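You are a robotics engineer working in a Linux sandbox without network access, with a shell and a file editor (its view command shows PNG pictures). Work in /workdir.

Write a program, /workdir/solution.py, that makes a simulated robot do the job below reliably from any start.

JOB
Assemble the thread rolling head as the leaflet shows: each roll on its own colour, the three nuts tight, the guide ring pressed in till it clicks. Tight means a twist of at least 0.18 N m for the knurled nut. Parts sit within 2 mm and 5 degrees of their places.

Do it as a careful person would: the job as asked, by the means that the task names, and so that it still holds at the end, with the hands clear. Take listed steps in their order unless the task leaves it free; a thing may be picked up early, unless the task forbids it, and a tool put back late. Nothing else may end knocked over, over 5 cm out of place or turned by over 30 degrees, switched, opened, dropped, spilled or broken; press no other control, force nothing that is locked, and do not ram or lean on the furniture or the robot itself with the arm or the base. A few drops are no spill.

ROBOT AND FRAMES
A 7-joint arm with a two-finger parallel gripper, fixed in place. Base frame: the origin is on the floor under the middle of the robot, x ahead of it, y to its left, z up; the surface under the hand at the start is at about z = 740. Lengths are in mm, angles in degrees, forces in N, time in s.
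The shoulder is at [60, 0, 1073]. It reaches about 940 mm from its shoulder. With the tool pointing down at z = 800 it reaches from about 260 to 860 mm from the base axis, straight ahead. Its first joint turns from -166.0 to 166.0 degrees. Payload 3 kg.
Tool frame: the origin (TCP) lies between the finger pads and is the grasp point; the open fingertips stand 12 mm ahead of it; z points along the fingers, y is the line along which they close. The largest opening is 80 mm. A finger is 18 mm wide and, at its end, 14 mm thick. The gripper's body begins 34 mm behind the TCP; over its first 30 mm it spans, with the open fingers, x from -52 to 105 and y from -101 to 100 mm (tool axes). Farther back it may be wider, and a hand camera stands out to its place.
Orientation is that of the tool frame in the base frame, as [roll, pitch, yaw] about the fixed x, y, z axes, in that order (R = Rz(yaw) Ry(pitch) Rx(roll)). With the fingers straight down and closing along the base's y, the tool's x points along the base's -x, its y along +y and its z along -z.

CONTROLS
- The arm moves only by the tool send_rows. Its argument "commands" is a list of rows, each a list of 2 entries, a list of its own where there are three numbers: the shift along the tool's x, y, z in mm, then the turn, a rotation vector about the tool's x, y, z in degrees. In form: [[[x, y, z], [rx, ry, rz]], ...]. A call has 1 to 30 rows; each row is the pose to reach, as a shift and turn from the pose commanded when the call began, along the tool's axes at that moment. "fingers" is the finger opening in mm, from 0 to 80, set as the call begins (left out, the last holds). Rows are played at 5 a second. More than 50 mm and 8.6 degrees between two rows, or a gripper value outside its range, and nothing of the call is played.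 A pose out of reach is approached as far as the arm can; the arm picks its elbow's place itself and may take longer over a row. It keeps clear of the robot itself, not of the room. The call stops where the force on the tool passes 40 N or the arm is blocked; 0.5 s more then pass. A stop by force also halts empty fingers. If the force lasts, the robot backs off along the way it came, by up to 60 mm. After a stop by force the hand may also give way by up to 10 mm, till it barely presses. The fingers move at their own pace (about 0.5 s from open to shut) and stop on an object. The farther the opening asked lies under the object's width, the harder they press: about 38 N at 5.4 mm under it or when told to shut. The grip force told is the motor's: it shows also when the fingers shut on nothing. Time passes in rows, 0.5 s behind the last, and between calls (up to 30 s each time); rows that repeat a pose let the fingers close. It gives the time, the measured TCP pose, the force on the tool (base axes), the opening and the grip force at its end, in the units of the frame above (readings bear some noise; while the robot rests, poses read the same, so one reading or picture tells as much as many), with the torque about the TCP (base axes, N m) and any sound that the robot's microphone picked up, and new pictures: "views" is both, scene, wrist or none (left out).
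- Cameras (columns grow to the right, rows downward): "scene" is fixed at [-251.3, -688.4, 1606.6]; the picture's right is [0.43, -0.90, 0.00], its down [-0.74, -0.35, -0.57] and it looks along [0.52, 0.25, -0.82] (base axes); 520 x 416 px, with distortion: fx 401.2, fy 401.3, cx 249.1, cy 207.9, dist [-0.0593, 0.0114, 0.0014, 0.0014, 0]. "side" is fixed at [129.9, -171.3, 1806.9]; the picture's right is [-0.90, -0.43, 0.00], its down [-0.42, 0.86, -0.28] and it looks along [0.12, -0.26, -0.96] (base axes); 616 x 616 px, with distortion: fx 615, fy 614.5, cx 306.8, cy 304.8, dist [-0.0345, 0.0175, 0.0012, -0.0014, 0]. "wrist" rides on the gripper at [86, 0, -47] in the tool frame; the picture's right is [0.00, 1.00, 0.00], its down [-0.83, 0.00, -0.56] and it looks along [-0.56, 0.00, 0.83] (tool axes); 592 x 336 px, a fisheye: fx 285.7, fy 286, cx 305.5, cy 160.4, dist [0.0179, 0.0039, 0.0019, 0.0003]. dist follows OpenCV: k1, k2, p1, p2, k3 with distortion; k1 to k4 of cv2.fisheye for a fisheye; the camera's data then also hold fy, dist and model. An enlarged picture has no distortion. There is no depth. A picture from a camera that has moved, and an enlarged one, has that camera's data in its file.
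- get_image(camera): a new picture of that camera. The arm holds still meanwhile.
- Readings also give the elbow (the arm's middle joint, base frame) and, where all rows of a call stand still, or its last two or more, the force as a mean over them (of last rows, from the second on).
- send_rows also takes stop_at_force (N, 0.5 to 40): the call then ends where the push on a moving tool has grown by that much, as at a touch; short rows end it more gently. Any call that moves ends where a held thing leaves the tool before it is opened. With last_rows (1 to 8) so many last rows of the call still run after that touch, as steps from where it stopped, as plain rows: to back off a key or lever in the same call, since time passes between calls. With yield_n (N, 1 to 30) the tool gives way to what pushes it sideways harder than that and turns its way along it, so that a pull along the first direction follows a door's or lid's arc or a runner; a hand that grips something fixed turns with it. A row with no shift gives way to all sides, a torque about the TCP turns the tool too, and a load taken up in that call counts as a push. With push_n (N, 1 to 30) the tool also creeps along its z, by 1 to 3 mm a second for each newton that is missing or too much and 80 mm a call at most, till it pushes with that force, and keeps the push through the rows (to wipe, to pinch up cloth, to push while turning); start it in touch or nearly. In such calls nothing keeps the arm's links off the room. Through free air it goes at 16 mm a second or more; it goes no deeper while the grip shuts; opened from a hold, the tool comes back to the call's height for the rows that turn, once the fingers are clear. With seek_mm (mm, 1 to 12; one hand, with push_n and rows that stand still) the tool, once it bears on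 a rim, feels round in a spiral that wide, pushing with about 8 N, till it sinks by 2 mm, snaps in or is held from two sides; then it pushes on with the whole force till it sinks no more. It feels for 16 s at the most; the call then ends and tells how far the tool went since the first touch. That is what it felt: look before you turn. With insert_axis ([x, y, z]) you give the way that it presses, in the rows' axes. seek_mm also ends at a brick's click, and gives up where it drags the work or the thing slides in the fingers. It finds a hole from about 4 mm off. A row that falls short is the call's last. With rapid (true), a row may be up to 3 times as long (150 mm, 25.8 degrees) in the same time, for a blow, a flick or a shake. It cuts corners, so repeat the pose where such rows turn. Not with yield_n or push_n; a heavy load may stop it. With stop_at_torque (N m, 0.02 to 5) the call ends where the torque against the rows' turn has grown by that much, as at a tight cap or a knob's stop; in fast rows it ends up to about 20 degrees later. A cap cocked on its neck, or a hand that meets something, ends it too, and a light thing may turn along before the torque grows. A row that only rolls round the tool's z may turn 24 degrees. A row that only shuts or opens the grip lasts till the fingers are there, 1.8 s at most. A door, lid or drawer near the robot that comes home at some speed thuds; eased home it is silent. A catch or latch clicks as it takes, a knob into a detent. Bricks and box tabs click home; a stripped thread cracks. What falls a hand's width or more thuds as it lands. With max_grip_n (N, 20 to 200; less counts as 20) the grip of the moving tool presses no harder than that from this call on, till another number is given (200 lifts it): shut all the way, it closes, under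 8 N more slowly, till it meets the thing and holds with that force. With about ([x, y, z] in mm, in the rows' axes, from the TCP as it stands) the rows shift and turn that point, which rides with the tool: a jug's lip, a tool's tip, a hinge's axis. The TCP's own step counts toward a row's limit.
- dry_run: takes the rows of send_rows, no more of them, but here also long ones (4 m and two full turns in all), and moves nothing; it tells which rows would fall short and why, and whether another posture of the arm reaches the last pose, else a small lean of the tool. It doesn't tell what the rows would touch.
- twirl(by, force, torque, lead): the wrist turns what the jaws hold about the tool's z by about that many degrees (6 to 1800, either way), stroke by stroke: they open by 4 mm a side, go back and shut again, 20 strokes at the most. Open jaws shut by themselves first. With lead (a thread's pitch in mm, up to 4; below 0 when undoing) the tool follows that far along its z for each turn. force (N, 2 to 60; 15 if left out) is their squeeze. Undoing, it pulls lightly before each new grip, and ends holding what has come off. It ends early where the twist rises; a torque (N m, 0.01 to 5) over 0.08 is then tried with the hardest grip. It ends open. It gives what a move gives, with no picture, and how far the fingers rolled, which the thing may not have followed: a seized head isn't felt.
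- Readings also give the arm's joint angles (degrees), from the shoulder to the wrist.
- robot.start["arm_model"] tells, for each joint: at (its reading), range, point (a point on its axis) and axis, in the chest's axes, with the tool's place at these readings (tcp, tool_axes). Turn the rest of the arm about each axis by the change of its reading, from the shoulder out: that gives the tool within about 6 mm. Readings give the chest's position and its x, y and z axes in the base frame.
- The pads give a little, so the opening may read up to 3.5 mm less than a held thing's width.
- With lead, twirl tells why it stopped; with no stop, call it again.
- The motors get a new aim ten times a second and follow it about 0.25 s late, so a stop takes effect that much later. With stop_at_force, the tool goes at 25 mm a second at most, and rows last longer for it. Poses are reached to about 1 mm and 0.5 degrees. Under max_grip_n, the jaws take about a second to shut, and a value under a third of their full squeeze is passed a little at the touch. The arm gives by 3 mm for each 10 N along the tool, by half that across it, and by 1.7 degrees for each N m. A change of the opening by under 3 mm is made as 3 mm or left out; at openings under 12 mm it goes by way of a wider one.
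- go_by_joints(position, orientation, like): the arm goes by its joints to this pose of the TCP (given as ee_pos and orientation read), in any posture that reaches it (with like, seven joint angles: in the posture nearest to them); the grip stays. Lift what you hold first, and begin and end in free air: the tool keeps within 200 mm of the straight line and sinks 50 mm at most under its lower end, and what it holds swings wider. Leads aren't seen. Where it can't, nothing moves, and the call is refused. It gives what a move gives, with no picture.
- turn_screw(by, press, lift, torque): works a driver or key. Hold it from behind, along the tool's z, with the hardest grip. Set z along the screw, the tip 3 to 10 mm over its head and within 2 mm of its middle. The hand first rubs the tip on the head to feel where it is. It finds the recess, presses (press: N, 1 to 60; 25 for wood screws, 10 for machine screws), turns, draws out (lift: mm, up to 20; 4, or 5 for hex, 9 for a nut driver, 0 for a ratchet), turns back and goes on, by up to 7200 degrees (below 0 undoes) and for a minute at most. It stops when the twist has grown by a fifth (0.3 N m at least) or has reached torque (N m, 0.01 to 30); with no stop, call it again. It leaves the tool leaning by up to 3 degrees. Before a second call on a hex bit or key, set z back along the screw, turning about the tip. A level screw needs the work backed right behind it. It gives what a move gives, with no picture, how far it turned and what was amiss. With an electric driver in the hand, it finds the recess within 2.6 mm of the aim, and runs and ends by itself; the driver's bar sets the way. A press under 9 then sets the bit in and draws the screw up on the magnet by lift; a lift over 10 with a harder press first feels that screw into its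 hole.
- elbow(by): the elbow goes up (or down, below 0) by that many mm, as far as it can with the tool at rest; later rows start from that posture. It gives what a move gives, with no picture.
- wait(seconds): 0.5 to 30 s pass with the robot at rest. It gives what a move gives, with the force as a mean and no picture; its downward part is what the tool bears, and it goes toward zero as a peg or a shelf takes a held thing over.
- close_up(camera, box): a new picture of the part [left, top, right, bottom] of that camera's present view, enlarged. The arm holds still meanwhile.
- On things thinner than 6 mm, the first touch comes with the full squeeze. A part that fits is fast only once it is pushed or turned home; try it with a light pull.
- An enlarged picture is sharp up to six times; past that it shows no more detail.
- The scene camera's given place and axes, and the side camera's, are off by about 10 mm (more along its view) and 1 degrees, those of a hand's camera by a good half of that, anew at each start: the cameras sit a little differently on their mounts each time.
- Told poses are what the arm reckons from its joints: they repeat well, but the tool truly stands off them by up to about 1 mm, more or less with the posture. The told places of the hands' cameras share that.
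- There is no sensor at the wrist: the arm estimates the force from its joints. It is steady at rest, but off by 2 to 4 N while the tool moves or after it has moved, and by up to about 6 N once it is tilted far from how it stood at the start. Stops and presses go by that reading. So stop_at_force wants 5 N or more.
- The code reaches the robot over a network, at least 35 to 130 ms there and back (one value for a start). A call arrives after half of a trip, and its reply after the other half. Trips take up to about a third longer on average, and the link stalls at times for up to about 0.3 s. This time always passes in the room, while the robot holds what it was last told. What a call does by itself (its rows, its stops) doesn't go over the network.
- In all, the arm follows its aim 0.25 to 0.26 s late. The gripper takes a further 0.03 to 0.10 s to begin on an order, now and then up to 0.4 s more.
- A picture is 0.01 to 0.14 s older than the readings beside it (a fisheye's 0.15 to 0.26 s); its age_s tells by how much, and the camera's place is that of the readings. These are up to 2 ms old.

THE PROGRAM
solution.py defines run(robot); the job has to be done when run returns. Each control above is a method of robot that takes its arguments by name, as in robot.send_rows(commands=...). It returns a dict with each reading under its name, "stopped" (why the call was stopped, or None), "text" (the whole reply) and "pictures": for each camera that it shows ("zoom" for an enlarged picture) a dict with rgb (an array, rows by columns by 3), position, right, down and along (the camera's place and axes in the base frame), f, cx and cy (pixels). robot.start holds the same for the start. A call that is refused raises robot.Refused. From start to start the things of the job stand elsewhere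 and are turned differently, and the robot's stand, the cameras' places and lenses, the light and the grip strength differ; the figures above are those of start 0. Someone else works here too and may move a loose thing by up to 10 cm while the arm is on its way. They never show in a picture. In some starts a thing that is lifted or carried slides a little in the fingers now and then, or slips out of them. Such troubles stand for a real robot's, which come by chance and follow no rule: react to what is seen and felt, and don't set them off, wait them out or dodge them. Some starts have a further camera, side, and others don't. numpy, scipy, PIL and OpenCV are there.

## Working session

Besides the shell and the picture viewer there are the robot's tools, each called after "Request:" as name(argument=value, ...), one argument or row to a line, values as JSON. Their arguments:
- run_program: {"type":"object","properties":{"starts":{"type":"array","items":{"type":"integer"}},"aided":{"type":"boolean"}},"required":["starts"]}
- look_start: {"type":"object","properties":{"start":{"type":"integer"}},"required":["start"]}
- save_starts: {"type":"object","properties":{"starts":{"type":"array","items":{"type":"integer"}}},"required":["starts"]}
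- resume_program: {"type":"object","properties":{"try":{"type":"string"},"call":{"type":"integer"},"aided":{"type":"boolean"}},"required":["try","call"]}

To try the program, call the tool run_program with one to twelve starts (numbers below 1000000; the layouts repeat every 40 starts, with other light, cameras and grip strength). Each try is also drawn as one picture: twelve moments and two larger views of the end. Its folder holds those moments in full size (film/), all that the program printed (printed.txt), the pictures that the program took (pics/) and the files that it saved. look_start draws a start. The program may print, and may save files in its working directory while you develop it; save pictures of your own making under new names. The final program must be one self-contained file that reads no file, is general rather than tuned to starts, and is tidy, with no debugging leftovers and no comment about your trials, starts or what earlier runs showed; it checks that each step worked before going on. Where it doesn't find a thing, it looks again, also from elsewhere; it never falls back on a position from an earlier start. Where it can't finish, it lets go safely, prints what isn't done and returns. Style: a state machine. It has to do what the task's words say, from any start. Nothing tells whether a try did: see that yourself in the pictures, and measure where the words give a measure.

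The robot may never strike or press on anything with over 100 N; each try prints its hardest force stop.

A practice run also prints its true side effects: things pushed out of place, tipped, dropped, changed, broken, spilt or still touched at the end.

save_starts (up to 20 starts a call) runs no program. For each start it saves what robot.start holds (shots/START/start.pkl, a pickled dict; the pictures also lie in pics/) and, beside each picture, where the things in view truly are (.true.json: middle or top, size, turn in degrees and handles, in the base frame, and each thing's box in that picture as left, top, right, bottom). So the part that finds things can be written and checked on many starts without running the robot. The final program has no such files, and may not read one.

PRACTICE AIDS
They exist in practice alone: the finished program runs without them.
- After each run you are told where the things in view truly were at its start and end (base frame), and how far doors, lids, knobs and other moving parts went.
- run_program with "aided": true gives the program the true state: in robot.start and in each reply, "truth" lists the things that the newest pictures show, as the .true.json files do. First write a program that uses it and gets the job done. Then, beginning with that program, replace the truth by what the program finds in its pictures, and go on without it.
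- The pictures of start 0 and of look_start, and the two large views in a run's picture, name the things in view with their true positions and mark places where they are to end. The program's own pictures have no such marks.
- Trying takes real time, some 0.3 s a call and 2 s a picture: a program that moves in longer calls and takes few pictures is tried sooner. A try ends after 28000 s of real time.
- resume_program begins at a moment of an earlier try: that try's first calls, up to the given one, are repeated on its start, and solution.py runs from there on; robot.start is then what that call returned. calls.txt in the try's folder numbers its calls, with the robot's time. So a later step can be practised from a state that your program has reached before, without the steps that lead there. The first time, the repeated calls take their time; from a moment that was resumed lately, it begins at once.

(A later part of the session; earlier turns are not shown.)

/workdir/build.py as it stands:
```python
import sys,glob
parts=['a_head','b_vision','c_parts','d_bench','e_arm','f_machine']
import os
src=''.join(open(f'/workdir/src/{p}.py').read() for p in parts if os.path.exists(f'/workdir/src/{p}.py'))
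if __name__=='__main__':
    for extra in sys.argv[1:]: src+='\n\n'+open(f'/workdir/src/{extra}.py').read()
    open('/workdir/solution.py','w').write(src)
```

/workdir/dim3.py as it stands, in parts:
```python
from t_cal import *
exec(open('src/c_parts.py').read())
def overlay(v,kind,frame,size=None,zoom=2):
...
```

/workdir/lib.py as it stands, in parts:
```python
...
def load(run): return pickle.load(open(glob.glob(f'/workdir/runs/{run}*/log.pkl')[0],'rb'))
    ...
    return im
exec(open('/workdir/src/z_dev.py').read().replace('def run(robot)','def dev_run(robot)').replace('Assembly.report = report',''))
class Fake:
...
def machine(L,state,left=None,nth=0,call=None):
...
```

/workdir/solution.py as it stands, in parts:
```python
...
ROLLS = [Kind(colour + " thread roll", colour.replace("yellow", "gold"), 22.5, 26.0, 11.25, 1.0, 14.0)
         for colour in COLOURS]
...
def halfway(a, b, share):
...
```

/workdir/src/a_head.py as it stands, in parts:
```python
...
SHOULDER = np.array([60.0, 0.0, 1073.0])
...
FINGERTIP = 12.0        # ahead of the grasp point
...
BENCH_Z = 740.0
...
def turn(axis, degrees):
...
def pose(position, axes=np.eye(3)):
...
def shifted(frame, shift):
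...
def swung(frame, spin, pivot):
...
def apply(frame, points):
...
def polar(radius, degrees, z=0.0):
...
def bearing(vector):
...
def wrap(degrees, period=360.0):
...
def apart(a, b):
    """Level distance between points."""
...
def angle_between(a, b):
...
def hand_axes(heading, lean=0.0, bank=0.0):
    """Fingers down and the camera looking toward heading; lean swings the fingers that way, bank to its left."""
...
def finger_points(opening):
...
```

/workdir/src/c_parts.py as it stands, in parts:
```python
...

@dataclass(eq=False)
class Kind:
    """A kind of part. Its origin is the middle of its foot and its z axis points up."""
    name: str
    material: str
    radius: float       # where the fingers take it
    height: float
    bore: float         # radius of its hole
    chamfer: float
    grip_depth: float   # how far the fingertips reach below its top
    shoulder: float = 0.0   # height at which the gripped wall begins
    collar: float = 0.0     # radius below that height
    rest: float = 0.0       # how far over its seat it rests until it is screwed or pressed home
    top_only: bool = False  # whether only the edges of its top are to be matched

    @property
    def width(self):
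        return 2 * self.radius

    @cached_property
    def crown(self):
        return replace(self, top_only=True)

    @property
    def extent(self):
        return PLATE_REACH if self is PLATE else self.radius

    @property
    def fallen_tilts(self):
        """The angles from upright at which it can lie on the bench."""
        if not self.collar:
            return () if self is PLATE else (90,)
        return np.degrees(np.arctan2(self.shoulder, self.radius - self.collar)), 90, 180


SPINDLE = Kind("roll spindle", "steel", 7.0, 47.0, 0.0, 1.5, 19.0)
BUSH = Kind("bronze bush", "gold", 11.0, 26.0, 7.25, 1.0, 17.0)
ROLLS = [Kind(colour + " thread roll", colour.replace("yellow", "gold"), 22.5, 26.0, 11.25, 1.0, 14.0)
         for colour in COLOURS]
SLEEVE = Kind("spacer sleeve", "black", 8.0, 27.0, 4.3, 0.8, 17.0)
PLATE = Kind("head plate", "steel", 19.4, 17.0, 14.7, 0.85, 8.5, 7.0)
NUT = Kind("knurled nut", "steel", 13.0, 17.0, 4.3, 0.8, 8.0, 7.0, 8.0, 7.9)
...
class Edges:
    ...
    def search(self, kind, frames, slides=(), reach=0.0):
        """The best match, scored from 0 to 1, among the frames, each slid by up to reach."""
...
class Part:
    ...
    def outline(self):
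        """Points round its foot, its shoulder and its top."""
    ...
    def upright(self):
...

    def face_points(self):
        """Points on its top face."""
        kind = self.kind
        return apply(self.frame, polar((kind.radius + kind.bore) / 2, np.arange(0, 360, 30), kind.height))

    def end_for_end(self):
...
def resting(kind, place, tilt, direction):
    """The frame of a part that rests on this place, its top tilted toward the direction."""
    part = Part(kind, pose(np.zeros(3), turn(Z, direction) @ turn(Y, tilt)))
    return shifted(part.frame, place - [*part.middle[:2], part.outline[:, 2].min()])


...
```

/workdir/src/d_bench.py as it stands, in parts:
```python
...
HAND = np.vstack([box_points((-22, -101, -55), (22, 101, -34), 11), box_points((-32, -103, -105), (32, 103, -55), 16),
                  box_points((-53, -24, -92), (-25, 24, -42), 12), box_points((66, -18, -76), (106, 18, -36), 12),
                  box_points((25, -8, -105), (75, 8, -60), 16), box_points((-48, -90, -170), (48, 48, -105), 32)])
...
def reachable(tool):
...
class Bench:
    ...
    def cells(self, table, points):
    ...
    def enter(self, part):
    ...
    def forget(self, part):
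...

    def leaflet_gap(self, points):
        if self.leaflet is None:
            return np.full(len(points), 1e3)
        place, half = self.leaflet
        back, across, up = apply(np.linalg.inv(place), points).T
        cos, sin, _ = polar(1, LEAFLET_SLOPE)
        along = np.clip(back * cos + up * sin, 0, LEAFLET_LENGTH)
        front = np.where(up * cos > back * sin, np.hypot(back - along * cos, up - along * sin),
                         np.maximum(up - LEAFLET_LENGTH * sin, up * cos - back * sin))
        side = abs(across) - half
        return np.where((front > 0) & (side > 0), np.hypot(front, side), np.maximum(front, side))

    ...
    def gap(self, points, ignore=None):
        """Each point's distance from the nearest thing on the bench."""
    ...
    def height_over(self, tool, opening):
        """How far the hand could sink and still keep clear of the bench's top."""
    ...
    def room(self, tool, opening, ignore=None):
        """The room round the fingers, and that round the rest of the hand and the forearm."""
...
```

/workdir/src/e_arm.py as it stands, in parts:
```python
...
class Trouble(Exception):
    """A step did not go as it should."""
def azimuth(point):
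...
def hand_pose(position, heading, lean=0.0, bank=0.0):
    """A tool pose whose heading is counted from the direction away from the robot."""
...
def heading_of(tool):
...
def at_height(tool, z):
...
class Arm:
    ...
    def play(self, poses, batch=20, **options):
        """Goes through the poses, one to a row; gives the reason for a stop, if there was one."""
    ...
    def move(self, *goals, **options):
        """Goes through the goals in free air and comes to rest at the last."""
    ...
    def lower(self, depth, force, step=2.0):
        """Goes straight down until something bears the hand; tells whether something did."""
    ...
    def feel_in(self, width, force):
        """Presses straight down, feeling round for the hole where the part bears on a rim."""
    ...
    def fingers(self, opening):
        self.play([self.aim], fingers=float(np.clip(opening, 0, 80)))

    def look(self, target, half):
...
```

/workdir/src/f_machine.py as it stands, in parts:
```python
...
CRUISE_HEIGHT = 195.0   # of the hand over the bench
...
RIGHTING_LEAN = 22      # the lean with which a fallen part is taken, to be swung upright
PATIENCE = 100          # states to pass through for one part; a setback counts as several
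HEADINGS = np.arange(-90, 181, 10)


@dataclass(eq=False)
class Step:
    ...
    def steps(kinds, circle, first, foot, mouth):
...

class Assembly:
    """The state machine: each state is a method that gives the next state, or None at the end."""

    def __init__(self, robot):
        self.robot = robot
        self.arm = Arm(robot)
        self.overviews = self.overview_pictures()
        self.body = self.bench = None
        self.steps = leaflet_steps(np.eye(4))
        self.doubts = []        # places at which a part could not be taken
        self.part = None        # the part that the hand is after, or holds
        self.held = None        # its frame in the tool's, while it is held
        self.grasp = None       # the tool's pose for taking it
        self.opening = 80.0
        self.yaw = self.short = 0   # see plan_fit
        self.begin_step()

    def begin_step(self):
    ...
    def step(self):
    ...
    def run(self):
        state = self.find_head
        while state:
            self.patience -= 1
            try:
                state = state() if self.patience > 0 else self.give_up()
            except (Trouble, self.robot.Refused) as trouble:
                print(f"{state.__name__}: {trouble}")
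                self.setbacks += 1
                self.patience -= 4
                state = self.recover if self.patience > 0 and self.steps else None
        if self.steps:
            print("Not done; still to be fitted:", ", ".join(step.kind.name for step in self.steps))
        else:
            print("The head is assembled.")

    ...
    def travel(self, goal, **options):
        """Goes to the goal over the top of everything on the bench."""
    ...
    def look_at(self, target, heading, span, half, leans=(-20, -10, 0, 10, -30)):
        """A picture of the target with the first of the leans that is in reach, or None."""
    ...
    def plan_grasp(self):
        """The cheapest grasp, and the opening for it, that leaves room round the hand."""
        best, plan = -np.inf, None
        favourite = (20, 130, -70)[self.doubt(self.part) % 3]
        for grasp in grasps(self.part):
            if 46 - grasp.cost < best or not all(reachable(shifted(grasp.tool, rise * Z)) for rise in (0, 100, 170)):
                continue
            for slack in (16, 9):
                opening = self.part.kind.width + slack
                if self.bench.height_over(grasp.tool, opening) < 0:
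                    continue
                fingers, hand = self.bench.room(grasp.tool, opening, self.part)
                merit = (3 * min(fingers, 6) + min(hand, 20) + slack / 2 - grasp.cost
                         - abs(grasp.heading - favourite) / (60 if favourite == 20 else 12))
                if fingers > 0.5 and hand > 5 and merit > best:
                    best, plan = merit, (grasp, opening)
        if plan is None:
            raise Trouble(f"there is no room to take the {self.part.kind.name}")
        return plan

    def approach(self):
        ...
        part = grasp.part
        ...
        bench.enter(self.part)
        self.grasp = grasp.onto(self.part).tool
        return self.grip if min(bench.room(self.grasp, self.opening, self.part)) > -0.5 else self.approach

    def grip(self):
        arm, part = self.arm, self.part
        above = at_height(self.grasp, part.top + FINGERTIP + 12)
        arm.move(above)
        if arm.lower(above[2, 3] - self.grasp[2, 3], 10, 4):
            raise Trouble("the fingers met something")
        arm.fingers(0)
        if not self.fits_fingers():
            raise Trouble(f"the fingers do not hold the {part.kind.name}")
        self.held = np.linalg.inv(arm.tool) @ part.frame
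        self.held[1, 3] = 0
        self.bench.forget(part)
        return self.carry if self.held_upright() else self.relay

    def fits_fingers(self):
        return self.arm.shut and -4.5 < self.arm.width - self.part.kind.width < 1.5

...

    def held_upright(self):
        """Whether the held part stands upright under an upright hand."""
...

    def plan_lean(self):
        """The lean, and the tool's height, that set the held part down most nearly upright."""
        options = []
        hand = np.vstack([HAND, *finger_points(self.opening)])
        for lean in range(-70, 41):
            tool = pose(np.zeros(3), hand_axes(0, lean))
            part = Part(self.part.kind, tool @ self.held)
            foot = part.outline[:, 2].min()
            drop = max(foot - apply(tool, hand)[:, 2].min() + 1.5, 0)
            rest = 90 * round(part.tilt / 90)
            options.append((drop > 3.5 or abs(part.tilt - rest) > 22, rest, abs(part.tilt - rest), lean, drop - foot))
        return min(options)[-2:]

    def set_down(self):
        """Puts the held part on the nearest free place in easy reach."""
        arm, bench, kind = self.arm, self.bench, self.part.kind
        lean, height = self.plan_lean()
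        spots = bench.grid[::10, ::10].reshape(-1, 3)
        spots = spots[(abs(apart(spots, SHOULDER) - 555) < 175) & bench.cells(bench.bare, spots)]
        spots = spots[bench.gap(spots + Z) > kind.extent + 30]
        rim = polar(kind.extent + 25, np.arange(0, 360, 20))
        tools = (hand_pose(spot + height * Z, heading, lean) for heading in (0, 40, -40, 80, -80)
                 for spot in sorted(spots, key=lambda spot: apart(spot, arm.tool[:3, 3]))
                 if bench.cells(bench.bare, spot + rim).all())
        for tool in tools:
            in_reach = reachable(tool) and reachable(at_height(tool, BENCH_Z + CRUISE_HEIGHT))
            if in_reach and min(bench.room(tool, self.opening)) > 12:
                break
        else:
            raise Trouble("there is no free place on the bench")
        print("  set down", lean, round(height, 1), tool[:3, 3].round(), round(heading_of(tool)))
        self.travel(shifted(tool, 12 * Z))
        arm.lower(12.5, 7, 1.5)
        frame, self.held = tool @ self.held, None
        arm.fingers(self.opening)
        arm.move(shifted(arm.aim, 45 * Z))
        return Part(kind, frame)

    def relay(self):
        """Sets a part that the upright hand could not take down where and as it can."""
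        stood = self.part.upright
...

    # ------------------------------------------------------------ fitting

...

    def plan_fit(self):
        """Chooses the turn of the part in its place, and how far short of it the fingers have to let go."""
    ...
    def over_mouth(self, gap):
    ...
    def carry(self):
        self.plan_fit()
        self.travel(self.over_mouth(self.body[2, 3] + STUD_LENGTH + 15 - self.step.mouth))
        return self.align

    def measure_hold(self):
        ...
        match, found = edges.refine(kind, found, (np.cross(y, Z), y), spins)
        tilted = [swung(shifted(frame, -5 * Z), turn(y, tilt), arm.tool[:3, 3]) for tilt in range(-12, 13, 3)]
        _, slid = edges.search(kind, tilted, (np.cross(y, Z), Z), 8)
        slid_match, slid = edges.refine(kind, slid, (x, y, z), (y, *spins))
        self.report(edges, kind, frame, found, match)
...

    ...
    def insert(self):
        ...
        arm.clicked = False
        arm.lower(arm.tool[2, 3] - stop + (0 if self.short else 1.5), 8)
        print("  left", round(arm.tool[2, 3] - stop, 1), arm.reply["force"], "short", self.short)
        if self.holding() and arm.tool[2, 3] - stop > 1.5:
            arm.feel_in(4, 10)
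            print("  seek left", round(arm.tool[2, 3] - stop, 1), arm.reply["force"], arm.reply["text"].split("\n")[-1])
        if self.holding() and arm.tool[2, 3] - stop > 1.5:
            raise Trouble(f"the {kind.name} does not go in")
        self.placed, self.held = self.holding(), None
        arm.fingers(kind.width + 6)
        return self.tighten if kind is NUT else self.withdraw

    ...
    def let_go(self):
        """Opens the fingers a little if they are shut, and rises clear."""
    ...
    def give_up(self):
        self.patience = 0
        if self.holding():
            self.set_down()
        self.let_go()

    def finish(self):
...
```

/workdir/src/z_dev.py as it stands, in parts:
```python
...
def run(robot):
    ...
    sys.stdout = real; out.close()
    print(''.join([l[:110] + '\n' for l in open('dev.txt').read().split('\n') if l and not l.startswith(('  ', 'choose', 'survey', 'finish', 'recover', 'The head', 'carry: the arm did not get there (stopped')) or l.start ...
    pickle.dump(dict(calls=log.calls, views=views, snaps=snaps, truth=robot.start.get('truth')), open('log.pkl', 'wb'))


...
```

View /workdir/v/a.png

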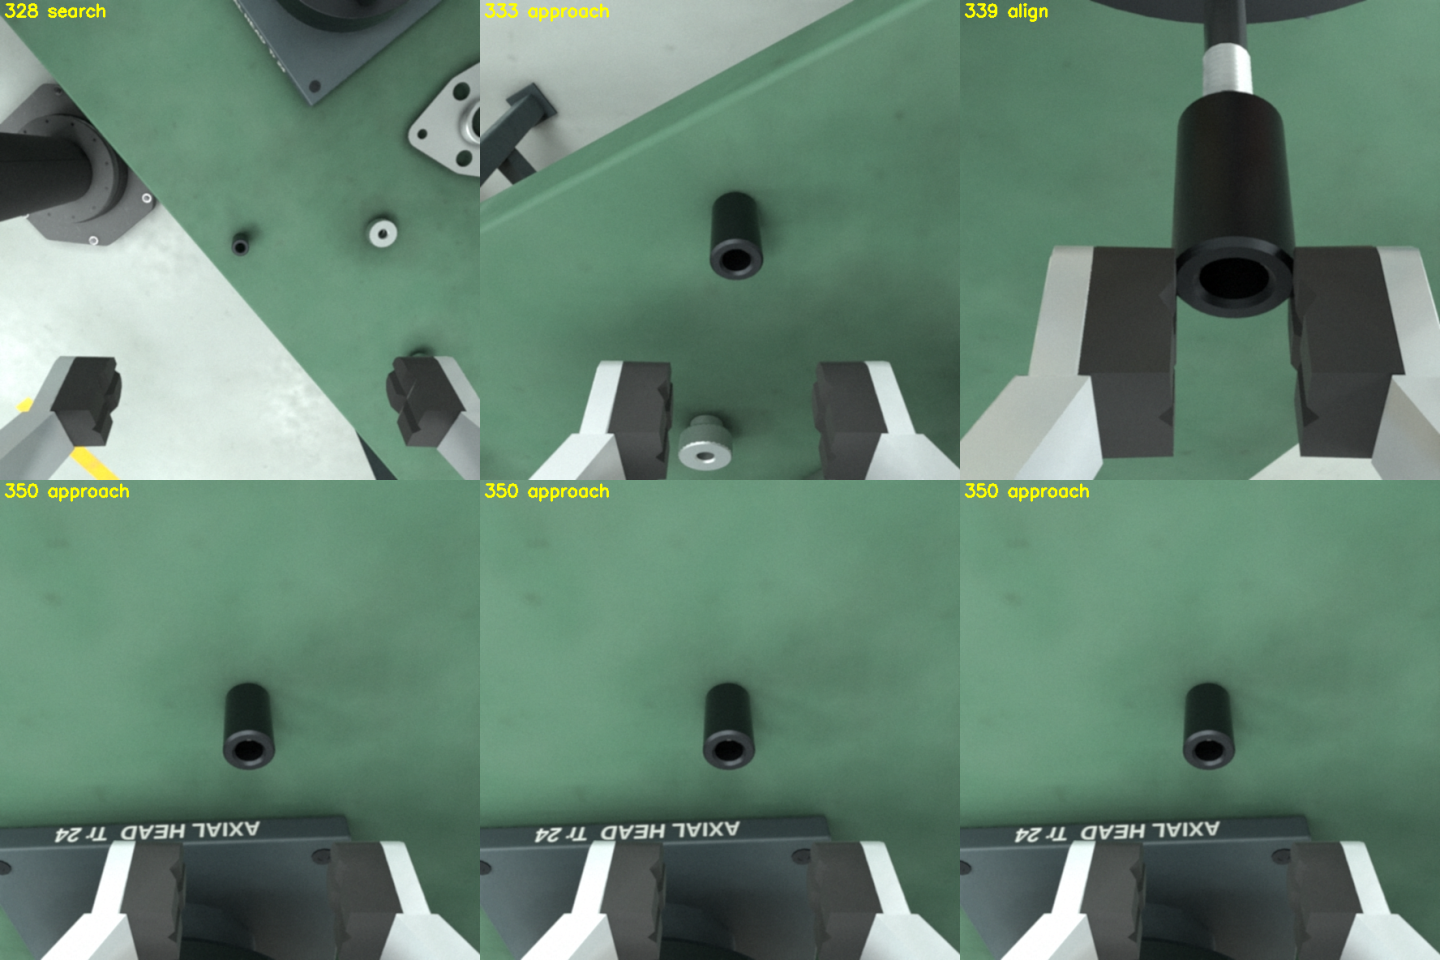

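```bash
cd /workdir && cp -r src src_016 && python3 - <<'E'
import re
p='src/f_machine.py'; s=open(p).read()
def rep(a,b,cnt=1):
    global s
    assert s.count(a)>=1,a
    s=s.replace(a,b,cnt)
a=s.index('@dataclass\nclass Grasp'); b=s.index('class Assembly')
s=s[:a]+'''@dataclass
class Grasp:
    """A way to take a part: by its wall near the top, or a fallen one by its two ends."""
    part: Part
    heading: float
    lean: float = 0.0
    bank: float = 0.0
    cost: float = 0.0
    by_ends: bool = False

    @cached_property
    def tool(self):
        part, kind = self.part, self.part.kind
        place = part.middle if self.by_ends else apply(part.frame, (kind.height - kind.grip_depth / 2) * Z)
        tips = part.top - kind.grip_depth if part.upright else max(place[2] - 12, part.bottom + 1.5)
        cos, sin, _ = polar(1, abs(self.lean))
        return hand_pose(np.r_[place[:2], tips + FINGERTIP * cos + 9 * sin], self.heading, self.lean, self.bank)

    @cached_property
    def span(self):
        """The least opening at which the fingers pass the part."""
        if not self.part.lying:
            return self.part.kind.width
        return 2 * abs(apply(np.linalg.inv(self.tool), self.part.outline)[:, 1]).max()

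    def onto(self, part):
        """The same grasp for the part as it has been measured anew."""
        spin = wrap(bearing(part.frame[:3, 2]) - bearing(self.part.frame[:3, 2])) if part.lying else 0
        return replace(self, part=part, heading=self.heading + spin)

    def hold(self, tool):
        """The part's frame in the tool's, once the pads have turned it square to themselves."""
        part = Part(self.part.kind, np.linalg.inv(tool) @ self.part.frame)
        axis = part.frame[:3, 2]
        spin = Rotation.align_vectors(axis * (Y if self.by_ends else X + Z), axis)[0].as_matrix()
        part = Part(part.kind, swung(part.frame, spin, part.middle - (part.middle @ axis) * axis))
        return shifted(part.frame, -part.middle * Y)


def grasps(part):
    """The ways to take the part; the more that remains to be done after one, the more it costs."""
    if part.lying:
        away = bearing(part.frame[:3, 2]) - azimuth(part.middle)
        other_way = Grasp(part, away + 180, cost=25) if part.kind.collar else Grasp(part.end_for_end(), away + 180)
        square = [Grasp(part, away), other_way] + [Grasp(part, away + side, cost=60, by_ends=True) for side in (-90, 90)]
        ways = [replace(way, heading=wrap(way.heading + skew - 45) + 45, cost=way.cost + 2 * abs(skew))
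                for way in square for skew in (0, -12, 12, -24, 24)]
    else:
        ways = [Grasp(part, heading) for heading in HEADINGS]
    ideal = 0 if part.upright else RIGHTING_LEAN
    for bank in (0, 6, -6, 12, -12, 18, -18)[:3 if part.kind is PLATE else None]:
        for lean in sorted(LEANS, key=lambda lean: abs(lean - ideal)):
            detour = (8 if part.upright else 25) * bool(lean != ideal or bank) + abs(lean - ideal) / 3 + abs(bank)
            yield from (replace(way, lean=lean, bank=bank, cost=way.cost + detour)
                        for way in ways if -100 <= way.heading <= 190)


'''+s[b:]
rep('HEADINGS = np.arange(-90, 181, 10)\n','HEADINGS = np.arange(-90, 181, 10)\nLEANS = (0, -10, 10, -20, 16, RIGHTING_LEAN, -25, 26, -30, 32, -35, -40, -47, -54)\n')
rep("self.grasp = None       # the tool's pose for taking it","self.grasp = None       # the way to take it")
rep("opening = self.part.kind.width + slack\n                if self.bench.height_over(grasp.tool, opening) < 0:","opening = grasp.span + slack\n                if opening > 80 or self.bench.height_over(grasp.tool, opening) < 0:")
rep("""        self.grasp = grasp.onto(self.part).tool
        return self.grip if min(bench.room(self.grasp, self.opening, self.part)) > -0.5 else self.approach
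""","""        self.grasp = grasp.onto(self.part)
        return self.grip if min(bench.room(self.grasp.tool, self.opening, self.part)) > -0.5 else self.approach
""")
a=s.index('    def grip(self):'); b=s.index('    def held_upright')
s=s[:a]+'''    def grip(self):
        arm, part, tool = self.arm, self.part, self.grasp.tool
        arm.move(at_height(tool, part.top + FINGERTIP + 12))
        if arm.lower(arm.aim[2, 3] - tool[2, 3], 10, 4):
            raise Trouble("the fingers met something")
        arm.fingers(0)
        if not arm.grips(part.kind.height if self.grasp.by_ends else part.kind.width):
            raise Trouble(f"the fingers do not hold the {part.kind.name}")
        self.held = self.grasp.hold(arm.tool)
        self.bench.forget(part)
        return self.carry if self.held_upright() else self.relay

    def holding(self):
        return self.held is not None and self.arm.shut and self.arm.width > 9

'''+s[b:]
rep("if not self.fits_fingers():\n            raise Trouble(\"the nut is not on its stud\")","if not arm.grips(NUT.width):\n            raise Trouble(\"the nut is not on its stud\")")
a=s.index('    def plan_lean'); b=s.index('    # ------------------------------------------------------------ fitting')
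s=s[:a]+'''    def plan_lean(self):
        """The lean, and the tool's height, that set the held part down most nearly upright."""
        options = []
        hand = np.vstack([HAND, *finger_points(self.opening)])
        for lean in sorted(range(-70, 41), key=abs):
            tool = pose(np.zeros(3), hand_axes(0, lean))
            part = Part(self.part.kind, tool @ self.held)
            drop = max(part.bottom - apply(tool, hand)[:, 2].min() + 1.5, 0)
            rest = 90 * round(part.tilt / 90)
            rank = drop > 3.5 or abs(part.tilt - rest) > 22, rest, round(abs(part.tilt - rest))
            options.append((rank, lean, drop - part.bottom))
        return min(options, key=lambda option: option[0])[1:]

    def plan_place(self):
        """The tool's pose for putting the held part on the nearest open place in easy reach."""
        bench = self.bench
        lean, height = self.plan_lean()
        for spot in bench.open_places(self.part.kind.extent, self.arm.tool[:3, 3]):
            for heading in (0, 40, -40):
                tool = hand_pose(spot + height * Z, heading, lean)
                again = Grasp(Part(self.part.kind, pose(spot)), heading).tool
                if all(reachable(at_height(goal, BENCH_Z + CRUISE_HEIGHT)) and reachable(goal)
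                       and min(bench.room(goal, self.opening)) > 12 for goal in (tool, again)):
                    return tool
        raise Trouble("there is no free place on the bench")

    def set_down(self):
        """Puts the held part down; gives the place on the bench under it."""
        arm, tool = self.arm, self.plan_place()
        print("  set down", round(angle_between(tool[:3, 2], -Z)), tool[:3, 3].round(), round(heading_of(tool)))
        self.travel(shifted(tool, 20 * Z))
        arm.lower(20.5, 7, 1.5)
        place = at_height(tool @ self.held, self.bench.z)[:3, 3]
        self.held = None
        arm.fingers(self.opening)
        arm.move(shifted(arm.aim, 45 * Z))
        return place

    def relay(self):
        """Sets a part that the upright hand could not take down where and as it can."""
        place = self.set_down()
        if not self.part.upright:
            return self.search
        self.part = Part(self.part.kind, pose(place))
        self.bench.enter(self.part)
        return self.approach

'''+s[b:]
rep("STUD_LENGTH + 15 - self.step.mouth","STUD_LENGTH + 25 - self.step.mouth")
rep("""        tilted = [swung(shifted(frame, -5 * Z), turn(y, tilt), arm.tool[:3, 3]) for tilt in range(-12, 13, 3)]
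        _, slid = edges.search(kind, tilted, (np.cross(y, Z), Z), 8)
""","""        tilted = [swung(shifted(frame, -drop * Z), turn(y, tilt), arm.tool[:3, 3])
                  for tilt in range(-15, 16, 3) for drop in (2, 13)]
        _, slid = edges.search(kind, tilted, (np.cross(y, Z), Z), 6)
""")
a=s.index('        arm.lower(arm.tool[2, 3] - stop + (0'); b=s.index('        arm.fingers(kind.width + 6)')
s=s[:a]+'''        arm.lower(arm.tool[2, 3] - stop + (0 if self.short else 1.5), 8)
        print("  left", round(arm.tool[2, 3] - stop, 1), arm.reply["force"], "short", self.short)
        if self.holding() and arm.tool[2, 3] - stop > 1.5:
            arm.feel_in(4, 10)
            print("  seek left", round(arm.tool[2, 3] - stop, 1), arm.reply["force"], arm.reply["text"].split("\\n")[-1])
        if self.holding() and arm.tool[2, 3] > (stop + self.over_mouth(0)[2, 3]) / 2:
            raise Trouble(f"the {kind.name} does not go in")
        self.placed, self.held = self.holding() and arm.tool[2, 3] - stop < 1.6, None
'''+s[b:]
rep("""        self.patience = 0
        if self.holding():
            self.set_down()
        self.let_go()
""","""        \"\"\"Puts down what the hand holds and gets it clear.\"\"\"
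        with suppress(Trouble, self.robot.Refused):
            if self.holding():
                self.set_down()
        with suppress(Trouble, self.robot.Refused):
            self.let_go()
""")
rep("""            self.patience -= 1
            try:
                state = state() if self.patience > 0 else self.give_up()
            except (Trouble, self.robot.Refused) as trouble:
                print(f"{state.__name__}: {trouble}")
                self.setbacks += 1
                self.patience -= 4
                state = self.recover if self.patience > 0 and self.steps else None
""","""            self.patience -= 1
            try:
                state = state() if self.patience > 0 else self.give_up()
            except (Trouble, self.robot.Refused) as trouble:
                print(f"{state.__name__}: {trouble}")
                self.setbacks += 1
                self.patience -= 4
                state = self.recover if self.steps else self.give_up
""")
open(p,'w').write(s)

p='src/e_arm.py'; s=open(p).read()
rep("""        self.play([self.aim], fingers=float(np.clip(opening, 0, 80)))
""","""        \"\"\"Sets the fingers, a second time if a passing jolt halted them.\"\"\"
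        for _ in range(2):
            if not self.play([self.aim], fingers=float(np.clip(opening, 0, 80))) or np.linalg.norm(self.reply["force"]) > 12:
                break

    def grips(self, width):
        return -4.5 < self.width - width < 1.5
""")
open(p,'w').write(s)

p='src/c_parts.py'; s=open(p).read()
rep("""    @cached_property
    def spread""","""    @cached_property
    def bottom(self):
        return self.outline[:, 2].min()

    @cached_property
    def spread""")
rep("""    def face_points""","""    @property
    def lying(self):
        return 20 <= self.tilt < 135

    def face_points""")
rep("part.outline[:, 2].min()])","part.bottom])")
open(p,'w').write(s)

p='src/d_bench.py'; s=open(p).read()
rep("""    def leaflet_gap""","""    def open_places(self, extent, near):
        \"\"\"Bare places for a part of this extent, well away from other things and the table's edge; the nearest first.\"\"\"
        places = self.grid[::10, ::10].reshape(-1, 3)
        rims = places[:, None] + polar(extent + 25, np.arange(0, 360, 20))
        margin = self.cells(ndimage.distance_transform_edt(self.table), places) * self.STEP - extent
        good = self.cells(self.bare, rims).all(1) & (self.gap(places + Z) > extent + 30) & (margin > 25)
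        cost = (apart(places, near) + 4 * np.maximum(80 - margin, 0)
                + 3 * np.maximum(210 - apart(places, self.body[:3, 3]), 0)
                + 5 * np.maximum(abs(apart(places, SHOULDER) - 555) - 150, 0))
        return places[good][np.argsort(cost[good])]

    def leaflet_gap""")
open(p,'w').write(s)
E
python3 build.py z_dev && python3 - <<'E'
from lib import *
for run,left in (('016_start9',6),('016_start18',2)):
    L=load(run); m=machine(L,'approach',left,-1); t=time.time()
    g,o=m.plan_grasp(); print(run,round(g.heading),g.lean,g.bank,g.by_ends,g.cost,o,m.bench.room(g.tool,o,m.part),time.time()-t)
    m.opening=o; m.held=g.hold(g.tool); print(m.held[:3].round(2)); t=time.time()
    T=m.plan_place(); print(T[:3,3],m.plan_lean(),time.time()-t)
E
```

```text
Traceback (most recent call last):
  File "<stdin>", line 4, in <module>
  File "<string>", line 1287, in plan_grasp
lib.Trouble: there is no room to take the spacer sleeve
```

```bash
cd /workdir && cat > t_room.py <<'E'
from lib import *
def why(m,n=12):
    out=[]; t=time.time()
    for g in grasps(m.part):
        o=g.span+9
        rc=all(reachable(shifted(g.tool,r*Z)) for r in (0,100,170)); h=m.bench.height_over(g.tool,o); f,hd=m.bench.room(g.tool,o,m.part)
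        out.append((min(h,f-0.5,hd-5,0 if rc else -20),round(g.heading),g.lean,g.bank,g.by_ends,round(g.cost),rc,round(h,1),round(f,1),round(hd,1)))
    out.sort(key=lambda x:-x[0]); print(len(out),time.time()-t)
    for o in out[:n]: print(o[1:])
if __name__=='__main__':
    L=load(sys.argv[1]); m=machine(L,'approach',int(sys.argv[2]),int(sys.argv[3]))
    print(m.part.middle,m.part.tilt,'head dir',wrap(bearing(m.body[:3,3]-m.part.middle)-azimuth(m.part.middle)),'axis',wrap(bearing(m.part.frame[:3,2])-azimuth(m.part.middle)))
    why(m)
E
python3 t_room.py 016_start9 6 -1; python3 t_room.py 016_start18 2 0
```

```text
[392.36 472.18 747.08] 89.99999999999999 head dir 86.38249911226114 axis 34.89937168544924
1470 4.0760650634765625
(-79, -40, 0, True, 154, True, np.float64(0.5), np.float64(0.1), np.float64(6.5))
(-67, -40, 6, True, 136, True, np.float64(-2.2), np.float64(-0.5), np.float64(5.5))
(-79, -40, 6, True, 160, True, np.float64(-2.2), np.float64(2.3), np.float64(5.5))
(101, 22, 0, True, 108, True, np.float64(0.5), np.float64(-0.9), np.float64(2.7))
(101, 22, 6, True, 139, True, np.float64(-2.8), np.float64(-1.9), np.float64(1.9))
(-79, -40, -6, True, 160, True, np.float64(-2.2), np.float64(-2.7), np.float64(3.7))
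(-67, -40, 0, True, 130, True, np.float64(0.5), np.float64(-2.8), np.float64(7.6))
(-55, -40, 6, True, 112, True, np.float64(-2.1), np.float64(-3.0), np.float64(5.5))
(101, 16, -6, True, 141, True, np.float64(-2.9), np.float64(0.2), np.float64(1.5))
(113, 16, -6, True, 117, True, np.float64(-2.9), np.float64(-3.3), np.float64(1.6))
(125, 22, -6, True, 91, True, np.float64(-2.7), np.float64(-3.5), np.float64(6.5))
(-67, -35, 0, True, 128, True, np.float64(0.5), np.float64(-3.7), np.float64(2.7))
[508.76 184.51 752.48] 89.99999999999999 head dir 49.58974577806316 axis -52.1235395268246
1470 3.9815073013305664
(104, 22, 0, False, 73, True, np.float64(0.5), np.float64(18.3), np.float64(8.4))
(38, 22, 0, True, 60, True, np.float64(0.5), np.float64(20.9), np.float64(11.8))
(26, 22, 0, True, 84, True, np.float64(0.5), np.float64(16.3), np.float64(19.2))
(14, 22, 0, True, 108, True, np.float64(0.5), np.float64(12.5), np.float64(19.2))
(38, 16, 0, True, 87, True, np.float64(0.5), np.float64(21.7), np.float64(13.3))
(26, 16, 0, True, 111, True, np.float64(0.5), np.float64(16.9), np.float64(19.8))
(14, 16, 0, True, 135, True, np.float64(0.5), np.float64(13.0), np.float64(19.8))
(38, 10, 0, True, 89, True, np.float64(0.5), np.float64(22.6), np.float64(18.5))
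(26, 10, 0, True, 113, True, np.float64(0.5), np.float64(17.7), np.float64(15.4))
(50, 10, 0, True, 113, True, np.float64(0.5), np.float64(26.0), np.float64(11.7))
(14, 10, 0, True, 137, True, np.float64(0.5), np.float64(13.6), np.float64(15.9))
(62, 10, 0, True, 137, True, np.float64(0.5), np.float64(26.9), np.float64(11.7))
```

```bash
cd /workdir && sed -i 's/for slack in (16, 9):/for slack in (16, 9, 5):/' src/f_machine.py && cat > src/x_drop.py <<'E'
# dev: lets parts fall on purpose near the head, to practise the recovery
DROP_P, DROP_R = 0.45, (20, 110)
_rng = {}
_carry, _give_up = Assembly.carry, Assembly.give_up
PATIENCE = 45


def carry(self):
    rng = _rng.setdefault('g', np.random.default_rng(int(abs(self.body[:2, 3]).sum() * 100)))
    n = len(self.steps)
    if n in _rng or (_rng.setdefault(n, rng.random()) > DROP_P):
        return _carry(self)
    self.plan_fit()
    goal = at_height(self.over_mouth(0), BENCH_Z + CRUISE_HEIGHT)
    start = at_height(self.arm.aim, BENCH_Z + CRUISE_HEIGHT)
    r = rng.uniform(*DROP_R)
    poses = [halfway(start, goal, s) for s in np.linspace(0, 1, 200)]
    near = [p for p in poses if apart(p[:3, 3], self.body[:3, 3]) < r] or poses[-int(rng.uniform(1, 12)):]
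    tool = near[0]
    self.travel(tool)
    self.arm.play([halfway(tool, goal, min(1, 25 / (1 + apart(tool[:3, 3], goal[:3, 3]))))], fingers=self.arm.width + 8)
    self.robot.wait(seconds=2)
    kind = self.part.kind
    self.held = None
    B = np.linalg.inv(self.body)
    known = [p.middle for p in self.bench.loose + self.bench.fitted if p.kind is kind]
    things = self.robot.get_image(camera='scene').get('truth') or []
    cand = [t for t in things if t['name'].split()[-1] == kind.name.split()[-1] and (kind not in ROLLS or kind.name.split()[0] in t['name'])
            and all(np.linalg.norm(np.array(t['centre']) - k) > 6 for k in known)]
    print('DROP', n, kind.name, 'at r%.0f' % apart(tool[:3, 3], self.body[:3, 3]),
          [(apply(B, t['centre']).round().tolist(), round(apart(np.array(t['centre']), self.body[:3, 3])), t.get('tilt')) for t in cand])
    for heading in (0, 90, 180, -90):
        try:
            self.look_at(self.body[:3, 3] - 40 * Z, heading, 280, 140, (0, -10, -20, 10))
        except Trouble:
            pass
    self.travel(tool)
    raise Trouble('dropped')


def give_up(self):
    _give_up(self)
    if len(self.steps) > 1 and self.bench:
        print('SKIP', len(self.steps), self.step.kind.name)
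        self.steps.pop(0)
        self.begin_step()
        return self.choose


Assembly.carry, Assembly.give_up = carry, give_up
E
grep -n "print(''.join" src/z_dev.py | cut -c1-60; python3 - <<'E'
s=open('/workdir/src/z_dev.py').read()
s=s.replace("""    print(''.join([l[:110] + '\\n' for l in open('dev.txt').read().split('\\n') if l and not l.startswith(('  ', 'choose', 'survey', 'finish', 'recover', 'The head', 'carry: the arm did not get there (stopped')) or l.startswith('  !') and 'sank' not in l and 'snap' not in l][-8:]), end='')""","""    print(open('dev.txt').read().split('\\n')[-2])""")
open('/workdir/src/z_dev.py','w').write(s)
E
python3 build.py z_dev x_drop; python3 -c "import ast;ast.parse(open('/workdir/solution.py').read())"
```

```text
104:    print(''.join([l[:110] + '\n' for l in open('dev.txt
```

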